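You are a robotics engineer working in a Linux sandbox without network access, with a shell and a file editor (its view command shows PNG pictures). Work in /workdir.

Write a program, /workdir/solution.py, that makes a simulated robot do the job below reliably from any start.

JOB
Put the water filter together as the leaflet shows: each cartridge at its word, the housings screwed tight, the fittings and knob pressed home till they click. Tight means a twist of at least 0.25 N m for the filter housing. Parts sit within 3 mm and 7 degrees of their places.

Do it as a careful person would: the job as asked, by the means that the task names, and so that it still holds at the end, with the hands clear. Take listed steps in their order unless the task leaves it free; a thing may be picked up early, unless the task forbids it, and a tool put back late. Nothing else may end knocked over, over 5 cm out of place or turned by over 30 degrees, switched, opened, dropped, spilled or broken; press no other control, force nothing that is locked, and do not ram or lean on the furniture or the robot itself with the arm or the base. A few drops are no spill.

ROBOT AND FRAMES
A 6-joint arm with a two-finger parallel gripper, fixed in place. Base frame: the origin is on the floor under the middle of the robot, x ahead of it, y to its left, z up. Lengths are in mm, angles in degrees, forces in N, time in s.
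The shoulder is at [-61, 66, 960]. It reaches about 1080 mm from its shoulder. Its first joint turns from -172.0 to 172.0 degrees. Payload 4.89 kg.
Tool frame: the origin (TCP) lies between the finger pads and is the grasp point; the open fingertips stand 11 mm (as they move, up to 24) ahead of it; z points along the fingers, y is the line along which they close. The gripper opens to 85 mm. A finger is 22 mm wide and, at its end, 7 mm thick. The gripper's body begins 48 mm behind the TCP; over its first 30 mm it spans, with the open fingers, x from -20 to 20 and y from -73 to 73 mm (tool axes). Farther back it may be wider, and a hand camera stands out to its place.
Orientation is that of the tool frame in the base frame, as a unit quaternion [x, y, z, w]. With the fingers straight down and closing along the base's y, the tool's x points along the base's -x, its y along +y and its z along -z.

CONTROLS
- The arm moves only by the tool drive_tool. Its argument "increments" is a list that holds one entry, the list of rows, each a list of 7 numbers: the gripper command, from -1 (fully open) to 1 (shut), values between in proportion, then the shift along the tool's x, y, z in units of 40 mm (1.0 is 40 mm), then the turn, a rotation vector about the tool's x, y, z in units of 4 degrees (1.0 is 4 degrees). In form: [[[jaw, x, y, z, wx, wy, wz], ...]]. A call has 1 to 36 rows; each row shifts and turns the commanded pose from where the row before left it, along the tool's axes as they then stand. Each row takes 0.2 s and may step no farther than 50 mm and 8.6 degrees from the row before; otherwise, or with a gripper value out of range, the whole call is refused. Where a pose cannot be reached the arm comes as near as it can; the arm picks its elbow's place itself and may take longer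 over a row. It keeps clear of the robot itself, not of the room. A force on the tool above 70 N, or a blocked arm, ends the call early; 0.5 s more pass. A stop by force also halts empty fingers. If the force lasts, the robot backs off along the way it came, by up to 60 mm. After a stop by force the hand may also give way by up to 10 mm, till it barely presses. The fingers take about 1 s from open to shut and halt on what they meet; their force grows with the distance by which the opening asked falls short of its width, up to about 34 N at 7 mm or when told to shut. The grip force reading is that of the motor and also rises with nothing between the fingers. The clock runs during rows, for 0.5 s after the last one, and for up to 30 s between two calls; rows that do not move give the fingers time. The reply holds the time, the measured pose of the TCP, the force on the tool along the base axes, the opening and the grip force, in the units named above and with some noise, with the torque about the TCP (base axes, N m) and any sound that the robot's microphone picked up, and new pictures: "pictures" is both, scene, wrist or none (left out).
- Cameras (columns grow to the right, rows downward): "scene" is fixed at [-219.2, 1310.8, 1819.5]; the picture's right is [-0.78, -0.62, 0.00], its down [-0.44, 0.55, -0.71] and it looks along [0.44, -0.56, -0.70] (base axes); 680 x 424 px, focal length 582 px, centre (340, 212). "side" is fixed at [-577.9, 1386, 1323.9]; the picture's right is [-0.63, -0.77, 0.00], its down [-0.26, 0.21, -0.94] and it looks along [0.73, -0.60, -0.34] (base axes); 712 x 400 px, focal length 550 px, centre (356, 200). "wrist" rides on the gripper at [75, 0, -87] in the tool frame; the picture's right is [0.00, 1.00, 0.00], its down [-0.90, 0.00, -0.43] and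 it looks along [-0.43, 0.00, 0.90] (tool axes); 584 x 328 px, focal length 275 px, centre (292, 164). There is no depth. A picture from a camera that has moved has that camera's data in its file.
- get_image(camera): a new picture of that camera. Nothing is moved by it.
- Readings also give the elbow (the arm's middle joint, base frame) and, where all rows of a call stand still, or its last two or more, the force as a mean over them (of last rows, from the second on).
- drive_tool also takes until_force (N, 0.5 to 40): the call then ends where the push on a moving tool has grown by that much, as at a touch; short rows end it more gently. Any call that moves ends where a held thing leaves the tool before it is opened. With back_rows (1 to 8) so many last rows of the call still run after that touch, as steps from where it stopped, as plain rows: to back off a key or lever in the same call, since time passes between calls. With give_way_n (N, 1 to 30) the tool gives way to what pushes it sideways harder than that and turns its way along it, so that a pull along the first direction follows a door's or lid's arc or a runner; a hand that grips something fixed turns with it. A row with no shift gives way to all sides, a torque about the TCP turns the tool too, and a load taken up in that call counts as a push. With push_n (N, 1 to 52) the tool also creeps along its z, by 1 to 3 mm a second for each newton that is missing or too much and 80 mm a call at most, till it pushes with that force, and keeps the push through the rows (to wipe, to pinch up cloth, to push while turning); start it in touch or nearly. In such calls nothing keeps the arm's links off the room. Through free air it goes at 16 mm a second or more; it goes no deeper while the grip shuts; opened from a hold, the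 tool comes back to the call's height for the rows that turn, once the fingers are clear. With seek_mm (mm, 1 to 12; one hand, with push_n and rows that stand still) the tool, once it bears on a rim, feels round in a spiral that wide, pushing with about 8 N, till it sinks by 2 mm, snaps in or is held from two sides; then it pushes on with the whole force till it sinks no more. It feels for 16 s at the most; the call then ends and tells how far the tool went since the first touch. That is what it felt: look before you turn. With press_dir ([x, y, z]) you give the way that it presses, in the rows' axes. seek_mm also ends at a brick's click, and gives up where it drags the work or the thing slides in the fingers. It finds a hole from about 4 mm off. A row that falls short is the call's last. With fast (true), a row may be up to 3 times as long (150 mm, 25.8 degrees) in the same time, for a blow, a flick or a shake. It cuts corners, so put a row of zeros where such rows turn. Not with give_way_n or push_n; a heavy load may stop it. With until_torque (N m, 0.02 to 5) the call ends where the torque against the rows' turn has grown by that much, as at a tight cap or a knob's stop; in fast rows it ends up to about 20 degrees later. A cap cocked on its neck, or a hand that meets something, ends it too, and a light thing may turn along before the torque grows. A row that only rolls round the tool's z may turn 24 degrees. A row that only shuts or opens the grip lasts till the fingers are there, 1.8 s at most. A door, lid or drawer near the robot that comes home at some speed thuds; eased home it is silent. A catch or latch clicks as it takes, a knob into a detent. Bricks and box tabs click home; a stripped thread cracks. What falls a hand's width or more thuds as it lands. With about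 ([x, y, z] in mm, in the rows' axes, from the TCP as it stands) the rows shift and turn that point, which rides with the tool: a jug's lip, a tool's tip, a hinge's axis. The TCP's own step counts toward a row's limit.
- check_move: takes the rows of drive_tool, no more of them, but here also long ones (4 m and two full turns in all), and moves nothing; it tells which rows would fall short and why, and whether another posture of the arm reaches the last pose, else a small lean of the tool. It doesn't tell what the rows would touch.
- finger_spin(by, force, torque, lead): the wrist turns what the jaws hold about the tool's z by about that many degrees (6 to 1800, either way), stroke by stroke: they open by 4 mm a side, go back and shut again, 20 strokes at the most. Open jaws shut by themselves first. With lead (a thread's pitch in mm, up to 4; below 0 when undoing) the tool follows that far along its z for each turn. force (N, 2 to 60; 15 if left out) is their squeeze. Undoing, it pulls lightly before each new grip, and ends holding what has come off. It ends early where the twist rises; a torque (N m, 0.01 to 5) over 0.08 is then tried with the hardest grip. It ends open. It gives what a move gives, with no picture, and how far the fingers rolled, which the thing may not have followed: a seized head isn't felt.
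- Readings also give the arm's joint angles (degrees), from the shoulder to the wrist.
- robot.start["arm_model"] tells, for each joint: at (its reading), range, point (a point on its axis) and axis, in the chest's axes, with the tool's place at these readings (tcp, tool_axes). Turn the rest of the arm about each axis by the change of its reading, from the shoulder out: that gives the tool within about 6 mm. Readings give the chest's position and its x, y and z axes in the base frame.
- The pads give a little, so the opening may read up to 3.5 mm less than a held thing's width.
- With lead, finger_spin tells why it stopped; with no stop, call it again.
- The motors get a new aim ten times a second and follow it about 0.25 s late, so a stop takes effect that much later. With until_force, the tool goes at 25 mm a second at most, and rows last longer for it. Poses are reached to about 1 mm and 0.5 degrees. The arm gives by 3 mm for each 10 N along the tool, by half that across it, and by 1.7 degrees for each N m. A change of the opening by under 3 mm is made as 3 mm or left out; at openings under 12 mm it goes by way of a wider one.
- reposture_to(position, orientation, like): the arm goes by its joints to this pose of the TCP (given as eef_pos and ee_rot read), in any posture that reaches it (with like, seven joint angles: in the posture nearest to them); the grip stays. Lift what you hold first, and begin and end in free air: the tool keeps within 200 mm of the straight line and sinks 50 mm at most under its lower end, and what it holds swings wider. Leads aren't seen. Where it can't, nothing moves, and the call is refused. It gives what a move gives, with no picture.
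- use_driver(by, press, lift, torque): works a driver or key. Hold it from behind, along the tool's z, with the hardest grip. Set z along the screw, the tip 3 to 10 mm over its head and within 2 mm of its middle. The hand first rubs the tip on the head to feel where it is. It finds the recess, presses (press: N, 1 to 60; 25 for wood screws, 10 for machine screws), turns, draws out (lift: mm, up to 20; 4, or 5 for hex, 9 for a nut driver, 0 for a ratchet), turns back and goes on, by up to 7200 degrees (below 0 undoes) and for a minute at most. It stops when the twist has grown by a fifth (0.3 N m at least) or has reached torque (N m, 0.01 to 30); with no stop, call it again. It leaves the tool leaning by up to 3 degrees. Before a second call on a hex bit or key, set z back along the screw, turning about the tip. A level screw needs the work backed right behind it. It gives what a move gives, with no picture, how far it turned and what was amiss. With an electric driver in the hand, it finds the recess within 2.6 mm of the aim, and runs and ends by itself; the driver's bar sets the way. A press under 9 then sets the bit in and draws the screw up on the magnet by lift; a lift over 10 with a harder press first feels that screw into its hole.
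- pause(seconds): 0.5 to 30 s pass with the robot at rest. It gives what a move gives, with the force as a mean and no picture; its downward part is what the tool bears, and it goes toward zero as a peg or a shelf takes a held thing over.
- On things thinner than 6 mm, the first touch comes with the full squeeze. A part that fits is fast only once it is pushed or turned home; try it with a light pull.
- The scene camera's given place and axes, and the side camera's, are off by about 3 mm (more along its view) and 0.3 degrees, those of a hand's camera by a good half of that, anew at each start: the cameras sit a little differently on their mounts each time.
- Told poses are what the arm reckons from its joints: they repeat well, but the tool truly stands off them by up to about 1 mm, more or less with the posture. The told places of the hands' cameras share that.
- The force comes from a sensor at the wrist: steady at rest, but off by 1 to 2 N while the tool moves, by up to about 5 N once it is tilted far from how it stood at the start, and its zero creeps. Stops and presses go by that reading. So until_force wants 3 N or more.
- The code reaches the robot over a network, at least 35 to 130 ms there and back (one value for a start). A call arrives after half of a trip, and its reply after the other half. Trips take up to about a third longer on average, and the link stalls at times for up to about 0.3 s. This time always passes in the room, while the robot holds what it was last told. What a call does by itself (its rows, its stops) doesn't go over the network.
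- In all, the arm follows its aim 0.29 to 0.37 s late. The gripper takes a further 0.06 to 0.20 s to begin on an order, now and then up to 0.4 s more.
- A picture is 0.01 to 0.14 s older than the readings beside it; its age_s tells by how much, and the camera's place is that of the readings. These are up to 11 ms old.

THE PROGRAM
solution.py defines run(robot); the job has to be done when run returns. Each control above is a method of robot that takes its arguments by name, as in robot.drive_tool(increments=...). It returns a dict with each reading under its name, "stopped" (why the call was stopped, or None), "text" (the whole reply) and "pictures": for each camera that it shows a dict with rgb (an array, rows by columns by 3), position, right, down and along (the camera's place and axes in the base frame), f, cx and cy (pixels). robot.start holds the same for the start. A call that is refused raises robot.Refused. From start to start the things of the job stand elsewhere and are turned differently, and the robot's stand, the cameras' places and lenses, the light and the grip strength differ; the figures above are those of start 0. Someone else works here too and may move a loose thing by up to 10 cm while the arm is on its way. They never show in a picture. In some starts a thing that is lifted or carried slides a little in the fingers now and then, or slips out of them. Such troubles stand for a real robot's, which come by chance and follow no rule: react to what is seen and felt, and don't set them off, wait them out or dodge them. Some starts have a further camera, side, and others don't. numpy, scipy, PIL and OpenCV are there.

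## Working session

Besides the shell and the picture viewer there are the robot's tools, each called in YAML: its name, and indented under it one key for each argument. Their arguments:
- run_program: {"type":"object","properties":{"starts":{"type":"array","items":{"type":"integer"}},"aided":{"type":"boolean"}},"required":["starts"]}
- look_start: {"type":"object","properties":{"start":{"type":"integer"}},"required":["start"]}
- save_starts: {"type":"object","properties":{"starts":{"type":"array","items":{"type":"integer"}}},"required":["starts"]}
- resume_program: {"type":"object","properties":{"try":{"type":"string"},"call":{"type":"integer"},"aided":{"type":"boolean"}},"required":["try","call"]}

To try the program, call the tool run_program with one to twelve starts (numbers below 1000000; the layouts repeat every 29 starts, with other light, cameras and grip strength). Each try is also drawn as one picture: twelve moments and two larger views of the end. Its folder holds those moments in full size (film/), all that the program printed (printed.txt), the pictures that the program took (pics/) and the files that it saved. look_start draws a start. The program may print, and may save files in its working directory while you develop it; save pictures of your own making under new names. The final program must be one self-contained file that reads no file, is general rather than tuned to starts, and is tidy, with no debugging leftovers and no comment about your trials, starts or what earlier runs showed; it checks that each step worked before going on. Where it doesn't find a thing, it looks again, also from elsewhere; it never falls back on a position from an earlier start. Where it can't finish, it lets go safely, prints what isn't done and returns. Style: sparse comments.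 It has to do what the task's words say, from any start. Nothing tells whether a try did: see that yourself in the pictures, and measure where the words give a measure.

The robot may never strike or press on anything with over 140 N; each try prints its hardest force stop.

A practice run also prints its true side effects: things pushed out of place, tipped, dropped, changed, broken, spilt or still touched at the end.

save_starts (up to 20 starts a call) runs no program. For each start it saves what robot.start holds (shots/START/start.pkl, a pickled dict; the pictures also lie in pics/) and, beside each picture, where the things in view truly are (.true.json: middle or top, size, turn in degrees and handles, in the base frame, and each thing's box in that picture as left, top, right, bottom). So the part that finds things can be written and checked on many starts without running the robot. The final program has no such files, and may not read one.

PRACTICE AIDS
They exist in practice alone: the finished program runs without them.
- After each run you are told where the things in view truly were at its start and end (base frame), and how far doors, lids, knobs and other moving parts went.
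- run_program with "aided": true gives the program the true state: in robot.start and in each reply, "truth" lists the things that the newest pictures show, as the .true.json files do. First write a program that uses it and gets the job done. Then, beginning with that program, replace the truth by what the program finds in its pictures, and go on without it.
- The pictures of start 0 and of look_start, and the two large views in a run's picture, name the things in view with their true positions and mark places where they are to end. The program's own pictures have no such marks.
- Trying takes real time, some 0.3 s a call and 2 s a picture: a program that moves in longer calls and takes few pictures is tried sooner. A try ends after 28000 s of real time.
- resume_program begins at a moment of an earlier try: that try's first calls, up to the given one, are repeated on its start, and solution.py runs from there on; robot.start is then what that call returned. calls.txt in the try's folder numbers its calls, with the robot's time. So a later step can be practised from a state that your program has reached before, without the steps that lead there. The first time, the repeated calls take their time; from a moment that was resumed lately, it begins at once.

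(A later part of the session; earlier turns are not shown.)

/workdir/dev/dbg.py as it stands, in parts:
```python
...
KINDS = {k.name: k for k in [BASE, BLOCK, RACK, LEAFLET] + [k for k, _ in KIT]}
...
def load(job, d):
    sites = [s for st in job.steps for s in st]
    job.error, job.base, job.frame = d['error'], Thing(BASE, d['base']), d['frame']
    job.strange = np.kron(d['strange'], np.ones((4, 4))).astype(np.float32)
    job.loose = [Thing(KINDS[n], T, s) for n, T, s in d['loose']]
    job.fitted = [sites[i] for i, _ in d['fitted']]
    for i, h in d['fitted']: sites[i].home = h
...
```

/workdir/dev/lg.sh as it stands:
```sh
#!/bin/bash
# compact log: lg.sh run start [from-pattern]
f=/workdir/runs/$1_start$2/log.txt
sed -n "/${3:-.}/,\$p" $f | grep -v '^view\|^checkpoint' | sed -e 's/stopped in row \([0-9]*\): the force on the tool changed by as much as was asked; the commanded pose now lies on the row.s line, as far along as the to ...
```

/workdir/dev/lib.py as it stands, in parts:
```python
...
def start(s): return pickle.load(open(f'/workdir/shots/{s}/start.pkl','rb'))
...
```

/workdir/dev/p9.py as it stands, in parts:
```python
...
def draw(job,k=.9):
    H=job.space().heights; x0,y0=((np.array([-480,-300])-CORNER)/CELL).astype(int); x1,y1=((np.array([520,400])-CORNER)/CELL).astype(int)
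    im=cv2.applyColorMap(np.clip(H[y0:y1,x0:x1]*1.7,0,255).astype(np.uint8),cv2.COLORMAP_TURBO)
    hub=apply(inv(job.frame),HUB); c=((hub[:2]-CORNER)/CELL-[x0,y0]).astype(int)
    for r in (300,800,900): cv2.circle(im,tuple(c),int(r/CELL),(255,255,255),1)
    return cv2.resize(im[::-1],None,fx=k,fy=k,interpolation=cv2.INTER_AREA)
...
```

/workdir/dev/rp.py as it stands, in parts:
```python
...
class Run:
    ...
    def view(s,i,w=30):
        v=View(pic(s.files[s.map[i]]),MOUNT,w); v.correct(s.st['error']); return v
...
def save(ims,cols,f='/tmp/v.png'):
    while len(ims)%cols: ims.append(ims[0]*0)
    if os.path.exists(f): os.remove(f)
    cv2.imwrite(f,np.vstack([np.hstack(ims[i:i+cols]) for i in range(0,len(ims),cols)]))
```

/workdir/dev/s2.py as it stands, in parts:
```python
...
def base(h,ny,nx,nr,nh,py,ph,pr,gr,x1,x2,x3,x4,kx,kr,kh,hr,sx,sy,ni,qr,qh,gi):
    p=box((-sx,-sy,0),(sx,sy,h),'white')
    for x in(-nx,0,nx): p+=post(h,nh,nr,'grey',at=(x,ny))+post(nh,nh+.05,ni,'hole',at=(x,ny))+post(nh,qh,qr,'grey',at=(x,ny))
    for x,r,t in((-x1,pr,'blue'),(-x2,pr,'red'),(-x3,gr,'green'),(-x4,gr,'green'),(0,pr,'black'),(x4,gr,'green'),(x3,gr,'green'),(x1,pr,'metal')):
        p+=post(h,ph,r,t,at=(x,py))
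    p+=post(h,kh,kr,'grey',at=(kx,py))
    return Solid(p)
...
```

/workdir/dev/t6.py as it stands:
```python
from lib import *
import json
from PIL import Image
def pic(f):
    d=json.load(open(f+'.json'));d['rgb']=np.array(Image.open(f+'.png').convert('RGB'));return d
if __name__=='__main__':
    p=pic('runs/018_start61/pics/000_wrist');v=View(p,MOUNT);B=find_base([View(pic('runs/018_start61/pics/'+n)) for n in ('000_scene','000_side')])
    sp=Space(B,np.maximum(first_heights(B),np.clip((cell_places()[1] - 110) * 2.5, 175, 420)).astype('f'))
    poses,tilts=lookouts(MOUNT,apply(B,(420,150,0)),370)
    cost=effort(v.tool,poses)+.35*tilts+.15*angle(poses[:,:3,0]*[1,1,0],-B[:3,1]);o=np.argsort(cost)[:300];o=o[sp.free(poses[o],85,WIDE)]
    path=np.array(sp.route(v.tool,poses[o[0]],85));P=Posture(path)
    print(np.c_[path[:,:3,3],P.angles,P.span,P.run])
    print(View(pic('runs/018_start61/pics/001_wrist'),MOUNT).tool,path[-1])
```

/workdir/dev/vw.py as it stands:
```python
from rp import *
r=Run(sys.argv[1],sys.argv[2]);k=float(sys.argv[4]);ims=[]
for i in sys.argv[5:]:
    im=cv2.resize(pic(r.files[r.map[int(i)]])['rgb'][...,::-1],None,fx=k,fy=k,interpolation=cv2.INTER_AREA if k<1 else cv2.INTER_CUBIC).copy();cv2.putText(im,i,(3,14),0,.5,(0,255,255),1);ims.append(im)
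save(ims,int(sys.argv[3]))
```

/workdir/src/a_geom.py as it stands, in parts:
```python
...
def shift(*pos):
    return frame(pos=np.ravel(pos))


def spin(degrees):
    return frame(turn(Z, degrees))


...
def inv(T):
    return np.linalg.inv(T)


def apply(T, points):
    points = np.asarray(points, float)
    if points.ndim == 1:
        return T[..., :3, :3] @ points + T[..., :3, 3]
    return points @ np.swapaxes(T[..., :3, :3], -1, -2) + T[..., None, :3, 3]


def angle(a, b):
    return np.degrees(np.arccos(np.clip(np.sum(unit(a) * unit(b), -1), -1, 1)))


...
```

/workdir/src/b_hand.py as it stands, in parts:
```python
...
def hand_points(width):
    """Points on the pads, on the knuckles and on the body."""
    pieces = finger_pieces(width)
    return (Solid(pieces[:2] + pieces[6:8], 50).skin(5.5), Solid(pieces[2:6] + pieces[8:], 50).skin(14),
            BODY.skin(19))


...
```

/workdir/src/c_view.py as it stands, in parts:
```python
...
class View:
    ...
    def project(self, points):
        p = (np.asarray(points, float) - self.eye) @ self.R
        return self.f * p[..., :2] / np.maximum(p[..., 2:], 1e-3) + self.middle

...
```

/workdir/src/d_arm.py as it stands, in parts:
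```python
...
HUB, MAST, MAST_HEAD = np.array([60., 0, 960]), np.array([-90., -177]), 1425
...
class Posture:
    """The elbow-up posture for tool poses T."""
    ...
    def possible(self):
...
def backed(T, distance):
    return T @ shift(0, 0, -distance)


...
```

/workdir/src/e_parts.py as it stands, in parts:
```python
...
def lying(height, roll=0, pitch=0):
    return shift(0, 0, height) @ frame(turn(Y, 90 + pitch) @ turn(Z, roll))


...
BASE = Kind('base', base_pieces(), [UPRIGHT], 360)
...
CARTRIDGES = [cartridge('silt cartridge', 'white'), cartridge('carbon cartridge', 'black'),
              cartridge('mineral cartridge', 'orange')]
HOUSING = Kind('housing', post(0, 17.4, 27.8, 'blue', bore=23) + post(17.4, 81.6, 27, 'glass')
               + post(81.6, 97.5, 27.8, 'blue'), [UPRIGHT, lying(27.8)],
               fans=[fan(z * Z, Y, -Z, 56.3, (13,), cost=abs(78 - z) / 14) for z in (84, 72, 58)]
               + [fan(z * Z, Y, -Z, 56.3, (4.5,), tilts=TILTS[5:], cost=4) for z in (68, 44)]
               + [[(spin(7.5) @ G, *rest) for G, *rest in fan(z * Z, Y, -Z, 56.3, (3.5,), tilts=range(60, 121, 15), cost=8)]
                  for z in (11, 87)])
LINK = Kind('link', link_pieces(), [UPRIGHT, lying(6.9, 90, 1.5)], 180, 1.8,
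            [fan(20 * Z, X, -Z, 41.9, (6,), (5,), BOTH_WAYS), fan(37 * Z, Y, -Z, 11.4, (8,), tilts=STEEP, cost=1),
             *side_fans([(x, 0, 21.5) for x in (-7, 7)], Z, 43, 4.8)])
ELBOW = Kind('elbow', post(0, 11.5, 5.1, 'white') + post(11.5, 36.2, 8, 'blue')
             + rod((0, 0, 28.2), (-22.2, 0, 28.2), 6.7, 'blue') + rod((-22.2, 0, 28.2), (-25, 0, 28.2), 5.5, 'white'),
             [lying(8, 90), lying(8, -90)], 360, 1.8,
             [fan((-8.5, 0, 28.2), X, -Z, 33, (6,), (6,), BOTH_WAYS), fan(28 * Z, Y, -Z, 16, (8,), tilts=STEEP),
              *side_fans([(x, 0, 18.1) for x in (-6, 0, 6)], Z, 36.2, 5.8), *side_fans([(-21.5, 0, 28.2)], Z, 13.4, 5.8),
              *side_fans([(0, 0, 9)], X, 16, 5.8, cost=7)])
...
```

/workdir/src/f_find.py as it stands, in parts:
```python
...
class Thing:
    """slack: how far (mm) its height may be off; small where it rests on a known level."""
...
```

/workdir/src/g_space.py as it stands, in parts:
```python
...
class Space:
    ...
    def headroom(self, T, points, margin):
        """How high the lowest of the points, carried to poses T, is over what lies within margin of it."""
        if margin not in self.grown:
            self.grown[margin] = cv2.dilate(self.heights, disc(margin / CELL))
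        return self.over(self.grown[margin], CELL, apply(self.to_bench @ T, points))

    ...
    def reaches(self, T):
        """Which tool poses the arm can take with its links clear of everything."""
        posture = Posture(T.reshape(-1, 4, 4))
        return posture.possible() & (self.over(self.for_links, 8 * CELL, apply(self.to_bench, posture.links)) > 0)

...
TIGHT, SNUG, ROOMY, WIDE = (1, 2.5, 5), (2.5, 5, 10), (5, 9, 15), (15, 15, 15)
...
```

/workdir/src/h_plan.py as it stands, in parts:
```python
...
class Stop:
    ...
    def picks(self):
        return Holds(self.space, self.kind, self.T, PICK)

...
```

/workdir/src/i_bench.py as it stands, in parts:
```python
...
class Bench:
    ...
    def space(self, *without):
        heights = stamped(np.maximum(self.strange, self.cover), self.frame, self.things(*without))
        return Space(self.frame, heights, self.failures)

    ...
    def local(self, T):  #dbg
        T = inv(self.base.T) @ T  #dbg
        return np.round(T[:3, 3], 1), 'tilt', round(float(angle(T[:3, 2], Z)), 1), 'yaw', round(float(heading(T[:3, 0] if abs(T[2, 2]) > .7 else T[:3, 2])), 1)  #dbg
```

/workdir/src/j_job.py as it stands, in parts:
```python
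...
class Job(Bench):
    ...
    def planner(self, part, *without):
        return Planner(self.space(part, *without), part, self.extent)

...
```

View /workdir/runs/027_start134/film.png

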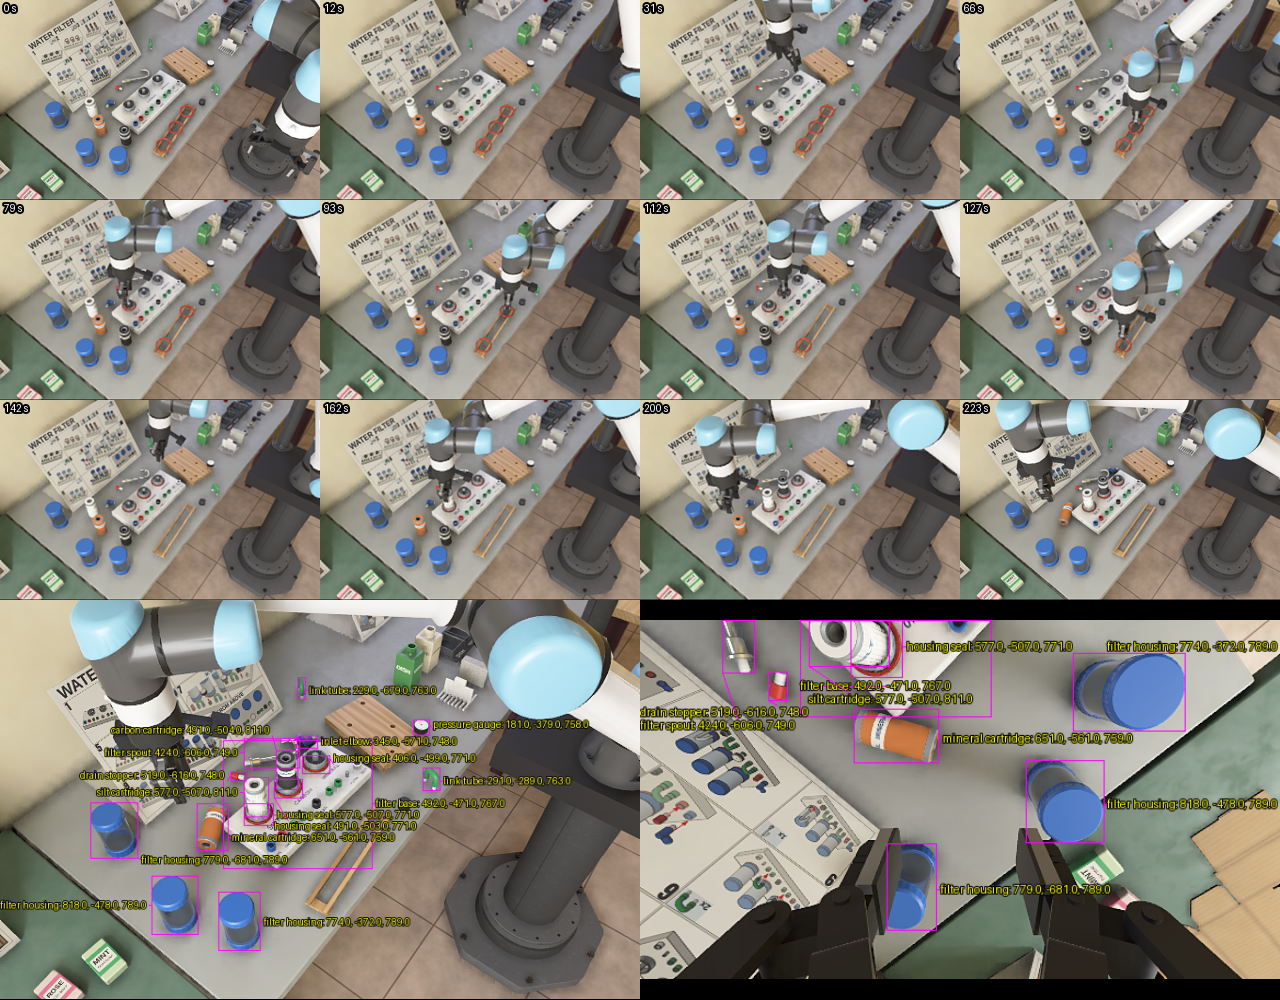

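```bash
cd /workdir; W=200 dev/lg.sh 027 141 'DONE link' | head -50; echo =====135; W=150 dev/lg.sh 027 135 'DONE stopper' | sed -n '1,/DONE elbow/p'; echo ====132; W=150 dev/lg.sh 027 132 'DONE knob' | head -70
```

```text
DONE link 533.2
confirm link 0.61 [0.1 1. -0. ] 0.5
drag link [-34.47 -28.93 0. ] t: 546.6
eef_pos: [117.1, -657.5, 770.8]
ee_rot: [0.704, 0.71, 0.002, -0.002]
ft_force: [-0.1, 0.0, 0.4]
moment: [0.02, -0.02, 0.02]
opening: 0.0
grasp_force: 27.2
joint angles: [-96.7, 39.3, 0.0, 95.5, 134.5, 90.0, -7.2]
elbow: [35.0, -267.9, 1289.1]
joints allow a turn about the tools z of: [180.0, -160.0]
chest position: [-0.0, 0.0, 960.2]
chest axes: [[1.0, 0.0, 0.0], [0.0, 1.0, 0.0], [0.0, 0.0, 1.0]]
seek link [126.97 -662.42 746.58]
admit link 0.53 False ([348.2, 37.4, 0.3]), tilt, 85.7, yaw, 67.7)
=====135
DONE stopper 632.2
CARRY elbow ([367.3, -136.6, 8.4]), tilt, 90.1, yaw, 142.5) to ([-130., -42., 28.]), tilt, 0.0, yaw, 135.0) seated cost 17.8 gape 51.0 tilts [30. 60.]
confirm elbow 0.79 [0.2 -0.2 0. ] 0.1
confirm elbow 0.79 [-0.1 0. 0. ] 0.4
pick elbow short 0.2 None opening 33.3 33.0 F [0.11 0.6 -0.98]
held 0.6 [0.5 -0.5 0.3][0.1 0. -0.2]
bring True 28 None 33.3
load elbow 0.51 [0.1 -0.1 0.1][-0.2 0. 0.2] slid 0.51 [0.1 -0.2 0.2][-0.3 0. 0.4] 
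base 0.51 258 [0.1 -0. 0.2] 0.03
insert elbow 0 0
feel 11.8 sunk 0.1 [-1.57 1.22 6.73]
load elbow 0.52 [0. -0.1 0. ][-0.1 0. 0.2] slid 0.53 [0. -0.2 0.1][-0.2 0. 0.5] 
base 0.53 250 [0. -0.1 0.1] -0.04
insert elbow 3 0
feel 12.6 sunk 0.2 [-1.2 1.18 7.92]
load elbow 0.52 [0. -0.2 0. ][-0.1 0. 0.4] slid 0.51 [0. -0.3 0.1][-0.1 -0. 0.7] 
base 0.5 249 [-0. 0.1 0.4] 0.0
insert elbow -3 0
feel 11.2 sunk 0.1 [-3.63 0.82 7.63]
feel 10.4 sunk 0.3 [-2.85 0.66 7.88]
feel 9.8 sunk 2.9 [0.29 0.18 0.27]
in 4.7 F@3 [-0.7 -1.8 -0.9] [heard: snap]
base 0.57 274 [-0.1 0.2 0.5] -0.01
seated elbow 0.63 1 [0. 1.7 0.2 140.6]
CARRY elbow ([-130. , -42. , 29.7]), tilt, 0.2, yaw, 140.6) to ([-130., -42., 28.]), tilt, 0.0, yaw, 0.0) seated cost 6.3 gape 28.0 tilts [30. 30.]
base 0.71 128 [0.2 0.1 -0.2] -0.04
seated elbow 0.57 1 [0. 1. 0.2 137.2]
base 0.74 144 [0.1 -0. -0.5] -0.03
seated elbow 0.57 1 [0. 1.3 0.4 137.2]
pick elbow short 1.4 None opening 15.9 16.0 F [0.06 -0.35 0.57]
held 0.22 [0.2 -0.3 0.1][-0.9 0.1 -0.9]
bring True 26 None 15.9
load elbow 0.57 [-0. -0.4 -0. ][-0. -0.4 -1.7] slid 0.58 [0. -0.5 -0.2][-0.1 -0.7 -1.8] 
base 0.78 78 [0.4 -0.6 0. ] -0.08
insert elbow 0 0
feel 10.1 sunk 0.3 [-1.69 2.09 6.31]
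in 1.4 None [0. 1.1 4.2] [heard: snap]
base 0.83 105 [0.3 -0.1 0.1] 0.04
seated elbow 0.47 1 [0. -0.8 0.2 1.6]
base 0.8 85 [-0.7 -0.2 -0.1] 0.05
seated elbow 0.45 1 [0. 1.7 0.1 0.1]
press 26 [-0.1 -0.8 1.8] F@14 [-0.5 0.5 2.4] [heard: snap]
base 0.75 85 [-0.6 -0.1 0. ] 0.04
seated elbow 0.45 1 [0.1 1. 0.4 1.1]
DONE elbow 719.0
====132
DONE knob 784.3
CARRY spout ([346.6, 130.5, 12.6]), tilt, 94.2, yaw, -94.8) to ([130., -42., 28.]), tilt, 0.0, yaw, -0.0) seated cost 11.7 gape 20.8 tilts [49. 45.]
confirm spout 0.55 [0.2 -1. 0. ] 0.2
confirm spout 0.62 [-0.3 0. 0. ] 0.2
pick spout short 24.4 None opening 20.8 8.8 F [3. -1.4 1.6]
seek spout [186.25 -523.36 748.34]
admit spout 0.5 True ([346.8, 130. , 12.6]), tilt, 94.2, yaw, -94.8)
CARRY spout ([346.8, 130. , 12.6]), tilt, 94.2, yaw, -94.8) to ([-274.8, -53.8, 12.2]), tilt, 94.2, yaw, -89.8) aside cost 13.7 gape 26.8 tilts [4. 4.
confirm spout 0.54 [-0.2 -0.1 0. ] 0.1
confirm spout 0.61 [0.3 -0.1 0. ] 0.2
pick spout short 0.8 None opening 8.8 8.8 F [0.93 0.39 0.08]
held 0.71 [-0.5 0.4 0. ][0.2 0.3 0.3]
bring True 27 None 8.8
load spout 0.65 [0.1 -0.2 0. ][-0.5 -0.2 -0.3] slid 0.65 [0. -0.3 -0.3][-1.1 -0.2 -0.3] 
confirm spout 0.61 [-0.4 -1.4 0. ] 0.2
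CARRY spout ([-274.8, -51.6, 12.2]), tilt, 94.2, yaw, -90.1) to ([130., -42., 28.]), tilt, 0.0, yaw, 0.0) seated cost 6.0 gape 33.6 tilts [56. 38.]
confirm spout 0.55 [0.2 -0.2 0. ] 0.2
confirm spout 0.54 [0.1 0.1 0. ] 0.1
pick spout short 0.8 None opening 16.0 15.6 F [4. -0.65 2.14]
held 0.46 [0.6 -0.2 0.9][0.4 0. -0.3]
bring True 24 None 16.0
load spout 0.65 [0.4 0.1 0.2][0.2 -0.1 -0.2] slid 0.69 [0.3 0.2 0.2][0.1 8.1 -0.3] 
base 0.32 89 [-0. 0.4 -0.3] -0.01
insert spout 0 0
feel 11.8 sunk 2.7 [1.95 -2.47 1.03]
in 4.2 F@4 [0.1 0.4 1. ] [heard: snap]
press 28 [0.1 0.6 -1.5] F@10 [1.7 0.2 1.6] [heard: snap]
base 0.78 70 [0.4 -0.1 -0. ] 0.01
seated spout 0.56 3 [0.1 1. 0.4 8.6]
```

```bash
cd /workdir; grep -n 'view\|seated\|press\|CARRY\|^in \|feel\|DONE' runs/027_start135/log.txt | sed -n '/DONE stopper/,/DONE gauge/p' | cut -c1-90 | tail -32;  grep -n 'view\|seated\|press\|CARRY\|^in \|feel\|DONE\|load' runs/027_start132/log.txt | tail -14 | cut -c1-90
```

```text
369:view 96 [ 492. -483.  897.] 685.2
371:seated elbow 0.57 1 [  0.    1.    0.2 137.2]
372:view 97 [ 516. -501.  843.] 687.0
374:seated elbow 0.57 1 [  0.    1.3   0.4 137.2]
376:view 98 [ 529. -514.  812.] 691.2
379:view 99 [ 544. -521.  836.] 697.4
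383:feel 10.1 sunk 0.3 [-1.69  2.09  6.31]
384:in 1.4 None [0.  1.1 4.2] ['heard: snap']
385:view 100 [ 586. -522.  885.] 708.6
387:seated elbow 0.47 1 [ 0.  -0.8  0.2  1.6]
388:view 101 [ 534. -521.  893.] 711.8
390:seated elbow 0.45 1 [0.  1.7 0.1 0.1]
391:press 26 [-0.1 -0.8  1.8] stopped in row 14: the force on the tool changed by as much 
392:view 102 [ 536. -520.  894.] 719.0
394:seated elbow 0.45 1 [0.1 1.  0.4 1.1]
395:DONE elbow 719.0
397:CARRY gauge (array([390.7, 155.3,  -0.1]), 'tilt', 0.1, 'yaw', 0.8) to (array([  0., -
398:view 103 [  11. -705.  872.] 724.9
400:CARRY gauge (array([390.7, 155.5,  -0.1]), 'tilt', 0.1, 'yaw', -135.7) to (array([  0.
401:view 104 [  10. -705.  873.] 728.2
403:view 105 [  10. -705.  813.] 729.6
406:view 106 [  10. -705.  784.] 733.3
409:view 107 [ 406. -514.  837.] 739.9
413:in 1.3 stopped in row 10: the force on the tool changed by as much as was asked; the c
414:view 108 [ 404. -515.  893.] 747.9
416:seated gauge 0.69 1 [ 0.   2.4  0.4 -1.5]
417:view 109 [ 405. -516.  891.] 750.2
419:seated gauge 0.71 1 [ 0.1  2.4  0.5 -1.5]
420:press 26 [-0.3 -0.   0.3] stopped in row 15: the force on the tool changed by as much 
421:view 110 [ 406. -516.  893.] 757.9
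423:seated gauge 0.69 1 [ 0.   2.   0.2 -0. ]
424:DONE gauge 757.9
477:view 141 [ 824. -354.  848.] 832.3
479:CARRY spout (array([-274.8,  -51.6,   12.2]), 'tilt', 94.2, 'yaw', -90.1) to (array([1
480:view 142 [ 823. -266.  835.] 843.0
482:view 143 [ 823. -318.  801.] 844.6
485:view 144 [ 822. -371.  766.] 849.3
488:view 145 [ 399. -415.  830.] 855.0
489:load spout 0.65 [0.4 0.1 0.2][ 0.2 -0.1 -0.2] slid 0.69 [0.3 0.2 0.2][ 0.1  8.1 -0.3] 
492:feel 11.8 sunk 2.7 [ 1.95 -2.47  1.03]
493:in 4.2 stopped in row 4: the force on the tool changed by as much as was asked; the co
494:press 28 [ 0.1  0.6 -1.5] stopped in row 10: the force on the tool changed by as much 
495:view 146 [ 329. -416.  898.] 868.5
496:view 147 [ 431. -416.  967.] 871.1
497:view 148 [ 459. -320.  961.] 872.4
499:seated spout 0.56 3 [0.1 1.  0.4 8.6]
```

```bash
cd /workdir/dev; cat > cv.py <<'E'
# cv.py RUN START state "x,y,z" k w h cols idx... : crops round a base-frame point
from rp import *
r=Run(sys.argv[1],sys.argv[2],int(sys.argv[3]));p=apply(r.base,eval(sys.argv[4]));k,w,h,cols=map(int,sys.argv[5:9]);ims=[]
for i in sys.argv[9:]:
    v=r.view(int(i));im=cv2.resize(v.rgb,None,fx=k,fy=k,interpolation=cv2.INTER_CUBIC)[...,::-1];c=(v.project(p)*k).astype(int)
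    x=np.clip(c[0]-w//2,0,im.shape[1]-w);y=np.clip(c[1]-h//2,0,im.shape[0]-h);im=im[y:y+h,x:x+w].copy();cv2.putText(im,i,(3,14),0,.5,(0,255,255),1);ims.append(im)
save(ims,cols)
E
OMP_NUM_THREADS=1 python cv.py 027 135 13 "-130,-42,50" 3 400 330 3 99 100 101 102 107 108; cp /tmp/v.png /tmp/v1.png;  OMP_NUM_THREADS=1 python vw.py 027 132 2 1 144 145 146 147
```

```text
(no output)
```

View /tmp/v1.png

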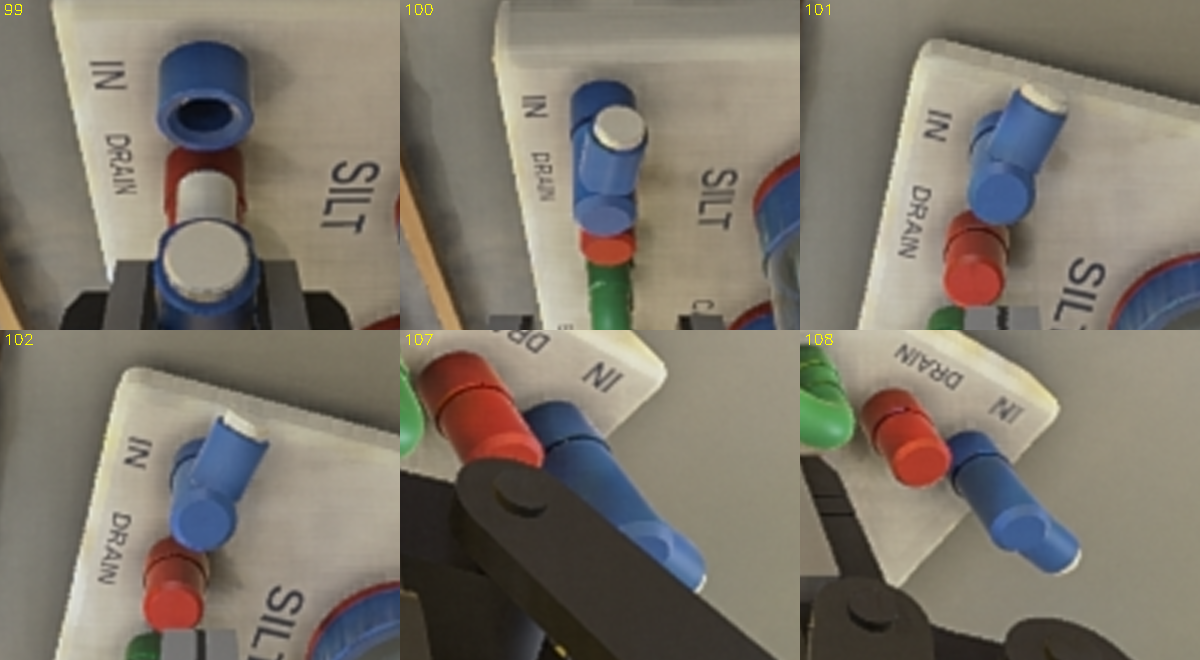

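View /tmp/v.png

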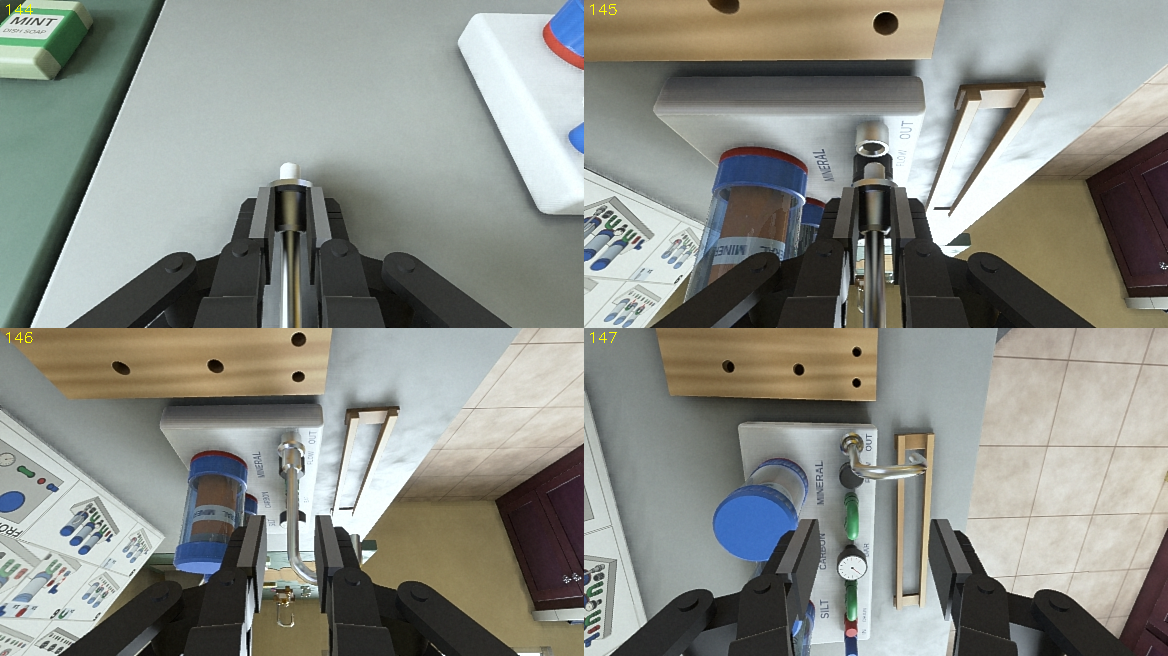

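```bash
cd /workdir/dev; cat p9.py | head -30; grep -n 'view' ../runs/027_start141/log.txt | tail -5;  grep 'view' ../runs/027_start137/log.txt | head -14; dev=1; W=170 ./lg.sh 027 137 | grep 'CARRY\|DONE\|drag\|admit\|seek'
```

```text
from p1 import *
def draw(job,k=.9):
    H=job.space().heights; x0,y0=((np.array([-480,-300])-CORNER)/CELL).astype(int); x1,y1=((np.array([520,400])-CORNER)/CELL).astype(int)
    im=cv2.applyColorMap(np.clip(H[y0:y1,x0:x1]*1.7,0,255).astype(np.uint8),cv2.COLORMAP_TURBO)
    hub=apply(inv(job.frame),HUB); c=((hub[:2]-CORNER)/CELL-[x0,y0]).astype(int)
    for r in (300,800,900): cv2.circle(im,tuple(c),int(r/CELL),(255,255,255),1)
    return cv2.resize(im[::-1],None,fx=k,fy=k,interpolation=cv2.INTER_AREA)
if __name__=='__main__':
    import rp
    ims=[]
    for n in eval(sys.argv[1]):
        job=plan_all(n); im=draw(job,.75).copy(); cv2.putText(im,str(n),(3,14),0,.5,(0,255,255),1); ims.append(im)
        print('hub',apply(inv(job.frame),HUB).round(),[(t.kind.name[:4],apply(inv(job.frame),t.place).round().tolist(),round(float(np.hypot(*(t.place-HUB)[:2])))) for t in job.loose if t.kind is HOUSING])
    rp.save(ims,2)
259:view 76 [ 151. -631.  834.] 538.5
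274:view 77 [  97. -654.  976.] 551.2
275:view 78 [ 228. -702.  973.] 552.8
276:view 79 [ 186. -679.  860.] 556.4
277:view 80 [ 232. -697.  858.] 557.7
view 0 [ 408. -212.  999.] 0.0
view 1 [ 142. -653. 1006.] 4.0
view 2 [ 141. -503. 1004.] 5.6
view 3 [ 321. -492. 1004.] 7.4
view 4 [ 322. -672. 1005.] 9.0
view 5 [ 468. -681. 1005.] 10.7
view 6 [ 501. -492. 1004.] 12.6
view 7 [ 671. -501. 1004.] 14.2
view 8 [ 627. -659. 1003.] 16.9
view 9 [ 727. -632.  975.] 19.3
view 10 [ 792. -475. 1001.] 20.9
view 11 [ 565. -526.  949.] 25.3
view 12 [ 558. -526.  949.] 30.6
view 13 [ 840. -513.  906.] 62.8
admit housing 0.56 True ([-231.1, 43.1, 27.8]), tilt, 90.0, yaw, -172.3)
admit mineral cartridge 0.55 True ([-196.5, 28. , -0. ]), tilt, 0.0, yaw, -0.0)
admit spout 0.42 True ([177.6, -269.3, 12.3]), tilt, 94.1, yaw, 74.4)
CARRY seal ([-87.9, -143.7, 12. ]), tilt, 0.0, yaw, -0.0) to ([-86., 32., 28.]), tilt, 0.0, yaw, 0.0) seated cost 11.6 gape 24.5 tilts [0. 0.]
DONE seal 113.7
CARRY seal ([-0.6, -143.7, 11.9]), tilt, 0.0, yaw, 0.1) to ([0., 32., 28.]), tilt, 0.0, yaw, 15.0) seated cost 11.6 gape 24.5 tilts [0. 0.]
DONE seal 140.7
CARRY seal ([87.6, -143.9, 11.9]), tilt, 0.0, yaw, 0.1) to ([86., 32., 28.]), tilt, 0.0, yaw, 30.0) seated cost 11.6 gape 24.5 tilts [0. 0.]
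DONE seal 159.8
CARRY silt cartridge ([-205.4, 128.8, 0.1]), tilt, 0.0, yaw, 0.0) to ([-86., 32., 28.]), tilt, 0.0, yaw, 0.0) seated cost 2.1 gape 55.0 tilts [30. 30.]
DONE silt cartridge 183.9
CARRY carbon cartridge ([-189.3, -52.3, -0. ]), tilt, 0.0, yaw, 0.1) to ([0., 32., 28.]), tilt, 0.0, yaw, -0.0) seated cost 1.2 gape 55.0 tilts [0. 0.]
DONE carbon cartridge 210.0
CARRY mineral cartridge ([-196.8, 27.7, 0. ]), tilt, 0.0, yaw, 0.1) to ([86., 32., 28.]), tilt, 0.0, yaw, 0.0) seated cost 1.4 gape 55.0 tilts [15. 15.]
DONE mineral cartridge 237.2
CARRY housing ([-232.2, 42.6, 27.8]), tilt, 90.0, yaw, -172.2) to ([102.4, -205.6, 27.7]), tilt, 90.0, yaw, -179.9) aside cost 14.1 gape 74.3 tilts [21. 15.]
CARRY housing ([102.1, -201.1, 27.7]), tilt, 90.0, yaw, 179.9) to ([-0., 32., 40.]), tilt, 0.0, yaw, 150.0) seated cost 6.2 gape 74.3 tilts [47. 45.]
DONE housing 351.1
CARRY housing ([-237.6, -105.5, 27.7]), tilt, 90.0, yaw, -164.8) to ([-270.9, -170.5, 27.7]), tilt, 90.0, yaw, 45.0) aside cost 10.2 gape 74.3 tilts [15. 15.]
CARRY housing ([-267.5, -176.5, 27.7]), tilt, 90.0, yaw, 45.6) to ([-86., 32., 40.]), tilt, 0.0, yaw, 90.0) seated cost 4.2 gape 74.3 tilts [30. 60.]
seek housing [766.1 -412.3 918.2]
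admit housing 0.54 True ([-276.2, -185. , 27.7]), tilt, 90.0, yaw, 46.6)
CARRY housing ([-276.2, -185. , 27.7]), tilt, 90.0, yaw, 46.6) to ([-86., 32., 40.]), tilt, 0.0, yaw, 90.0) seated cost 4.2 gape 74.3 tilts [30. 60.]
DONE housing 496.4
```

```bash
cd /workdir/dev; cat > p16.py <<'E'
from p9 import *
import rp
def jobat(run,start,n):
    d=pickle.load(open(f'/workdir/runs/{run}_start{start}/state%02d.pkl'%n,'rb'));job=Job(Dummy);load(job,d);job.arm.aim=d['aim']
    d0=pickle.load(open(f'/workdir/runs/{run}_start{start}/state00.pkl','rb'))
    job.extent=[Thing(BASE,d0['base'])]+[Thing(KINDS[n],T) for n,T,s in d0['loose']];job.seek=lambda *a:None
    return job
def cases():
    a=jobat('027',141,10);b=jobat('027',134,5);c=jobat('027',137,6);d=jobat('027',119,0)
    p=[t for t in b.loose if t.kind is CARTRIDGES[2]][0];p.T=b.base.T@shift(-196.6,61.7,0)@spin(31.4)@lying(18.8)
    far=max((t for t in c.loose if t.kind is HOUSING),key=lambda t:np.linalg.norm(t.place-HUB))
    return [(a,[t for t in a.loose if t.kind is LINK][0]),(b,p),(c,far),(d,[t for t in d.loose if t.kind is ELBOW][0])]
if __name__=='__main__':
    ims=[]
    for job,part in cases():
        im=draw(job,.75).copy();ims.append(im)
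        pl=job.planner(part);print(part.kind.name,job.local(part.T),pl.start.picks.costs.min(),np.isfinite(pl.start.picks.costs).sum(),np.hypot(*(part.place-HUB)[:2]))
    rp.save(ims,2)
E
OMP_NUM_THREADS=1 python p16.py; cp /tmp/v.png /tmp/v1.png; OMP_NUM_THREADS=1 python vw.py 027 141 2 1 76 79
```

```text
link (array([344.1,  22.4,   7.1]), 'tilt', 91.4, 'yaw', 64.9) inf 0 642.5278530677331
mineral cartridge (array([-196.6,   61.7,   18.8]), 'tilt', 90.0, 'yaw', 31.4) inf 0 813.5116082645852
housing (array([-325.2,  114.6,   27.9]), 'tilt', 90.0, 'yaw', 73.0) inf 0 1063.4371023037893
elbow (array([233.8, -75.7,   8. ]), 'tilt', 90.0, 'yaw', -60.9) inf 0 405.3443994212667
```

View /tmp/v1.png

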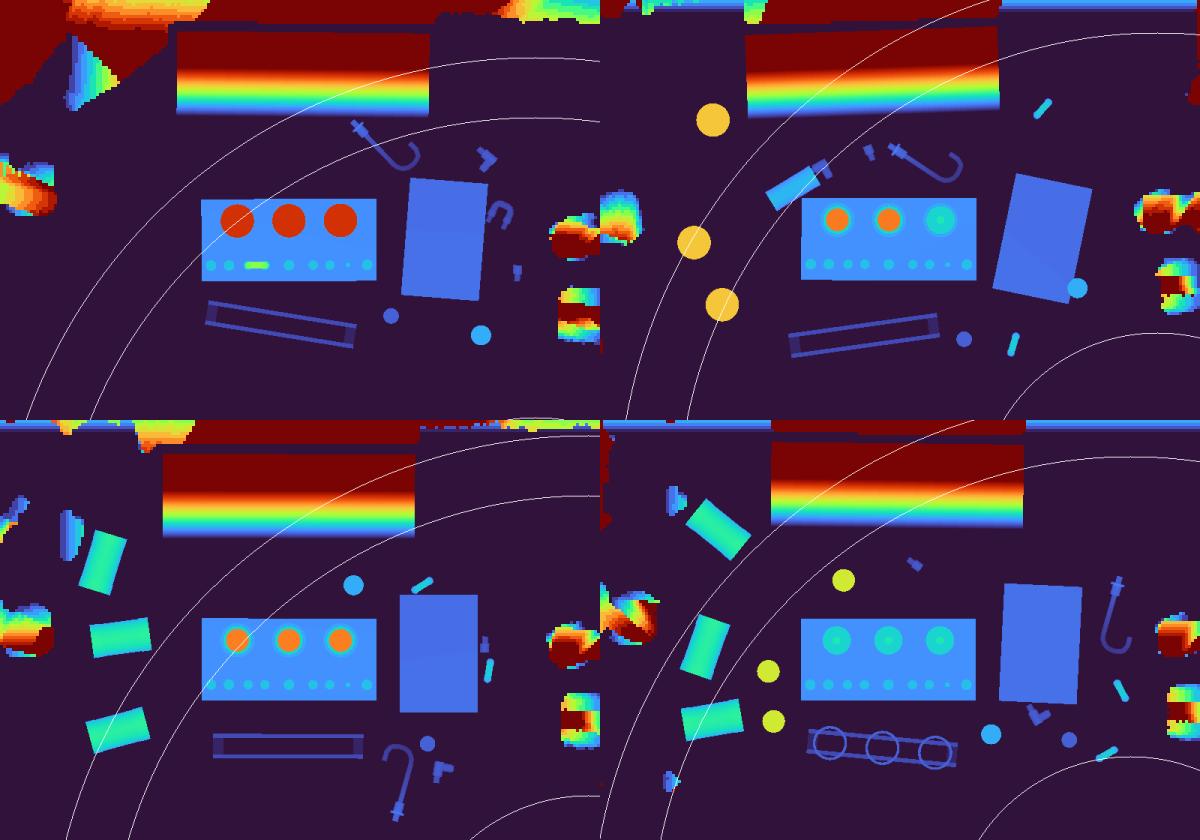

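View /tmp/v.png

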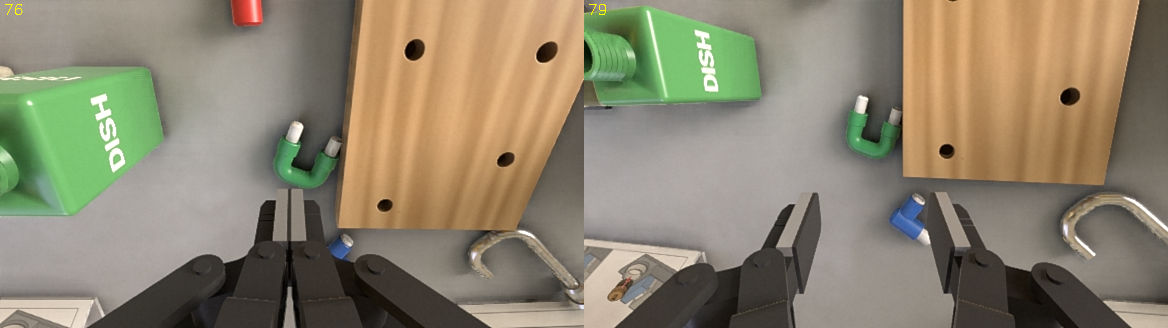

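```bash
cd /workdir/dev; cat > p17.py <<'E'
from p16 import *
for job,part in cases():
    sp=job.space(part);k=part.kind;g=k.grips
    poses=(part.T@k.turns[:,None]@g.poses);W=np.broadcast_to(g.widths,poses.shape[:2]).ravel();poses=poses.reshape(-1,4,4)
    tilt,slope=angle(poses[:,:3,2],-Z),np.abs(90-angle(poses[:,:3,1],Z))
    live=(tilt<78)&(slope<39);print(k.name,len(poses),live.sum(),end=' ')
    for b in (0,66):
        P=Posture(backed(poses,b));print('poss',(live&P.possible()).sum(),end=' ');live&=sp.reaches(backed(poses,b));print('reach',live.sum(),end=' ')
    print()
    out=[]
    for i in np.flatnonzero(live):
        h=[min(sp.headroom(backed(poses[i],b),hand_points(round(W[i]+7))[j],TIGHT[j]) for b in (0,18,40))-(1.2,2.5,5)[j] for j in range(3)]
        out.append((min(h),W[i],tilt[i],slope[i],np.round(h,1),apply(inv(part.T)@poses[i],18*Z).round(1)))
    for o in sorted(out,key=lambda o:-o[0])[:6]: print('  ',o)
    print(np.unique(W,return_counts=True))
E
OMP_NUM_THREADS=1 python p17.py 2>&1 | sed 's/np.float64//g; s/array//g' | cut -c1-170
```

```text
link 312 140 poss 124 reach 84 poss 84 reach 84 
   ((0.6256561370973401), (43.0), (1.4049983982586454), (1.4049625991286518), ([ 0.6, 23.9, 47.7]), ([-7. , -0.6, 21.5]))
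   ((0.6256561370973401), (43.0), (1.4049983982586454), (1.4049625991286518), ([ 0.6, 23.9, 47.7]), ([-7. , -0.6, 21.5]))
   ((0.587220666623206), (43.0), (15.054164052403754), (1.4049625991286518), ([ 0.6, 14.5, 41.5]), ([-8.2,  2.1, 21.5]))
   ((0.587220666623206), (43.0), (15.054164052403754), (1.4049625991286518), ([ 0.6, 14.5, 41.5]), ([-8.2,  2.1, 21.5]))
   ((0.5872206666232025), (43.0), (15.054164052403754), (1.4049625991286518), ([ 0.6, 14.5, 41.5]), ([-8.2,  2.1, 21.5]))
   ((0.5872206666232025), (43.0), (15.054164052403754), (1.4049625991286518), ([ 0.6, 14.5, 41.5]), ([-8.2,  2.1, 21.5]))
(([11.4, 41.9, 43. ]), ([ 28, 204,  80]))
mineral cartridge 1584 310 poss 247 reach 206 poss 196 reach 194 
   ((-10.696354437747168), np.int64(37), (24.814216904592286), (15.000000000000014), ([-10.7,  25. ,  45.1]), ([ 6.3, -1.7, 67.6]))
   ((-10.696354437747168), np.int64(37), (24.814216904592286), (15.000000000000014), ([-10.7,  25. ,  45.1]), ([ 6.3, -1.7, 67.6]))
   ((-10.888178939586187), np.int64(37), (40.43343753386888), (15.000000000000014), ([-10.9,  17.4,  19.2]), ([ 5.3, -1.4, 65.7]))
   ((-10.888178939586187), np.int64(37), (40.43343753386888), (15.000000000000014), ([-10.9,  17.4,  37.9]), ([ 5.3, -1.4, 65.7]))
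   ((-11.722663824403408), np.int64(37), (33.22594220328759), (15.000000000000014), ([-11.7,  21. ,  36.7]), ([ 5.8, -1.6, 66.5]))
   ((-11.722663824403408), np.int64(37), (33.22594220328759), (15.000000000000014), ([-11.7,  21. ,  37.8]), ([ 5.8, -1.6, 66.5]))
(([37]), ([1584]))
housing 2880 600 poss 6 reach 0 poss 0 reach 0 
(([56.3]), ([2880]))
elbow 208 96 poss 66 reach 66 poss 66 reach 66 
   ((-4.597487614471089), (33.0), (29.939825652356483), (0.06657356579107443), ([-4.6,  9.4, 34.4]), ([-8.5, -4.2, 31.5]))
   ((-4.597487614471089), (33.0), (29.939825652356483), (0.06657356579107443), ([-4.6,  9.4, 27.2]), ([-8.5, -4.2, 31.5]))
   ((-7.278128223450174), (33.0), (44.93979725745937), (0.06657356579107443), ([-7.3,  2.7, 19. ]), ([-8.5, -5.6, 32.1]))
   ((-7.278128223450174), (33.0), (44.93979725745937), (0.06657356579107443), ([-7.3,  2.7, -5. ]), ([-8.5, -5.6, 32.1]))
   ((-10.771655904913732), (33.0), (59.93978088355194), (0.06657356579107443), ([-10.8,  -6.4,  -9.4]), ([-8.5, -6.2, 32.5]))
   ((-13.36001737203999), (13.4), (30.06662830846651), (0.06024146011640141), ([-13.4,  13.2,  31. ]), ([-24.4,  -5.3,  28.2]))
(([13.4, 16. , 33. , 36.2]), ([ 16,  30, 102,  60]))
```

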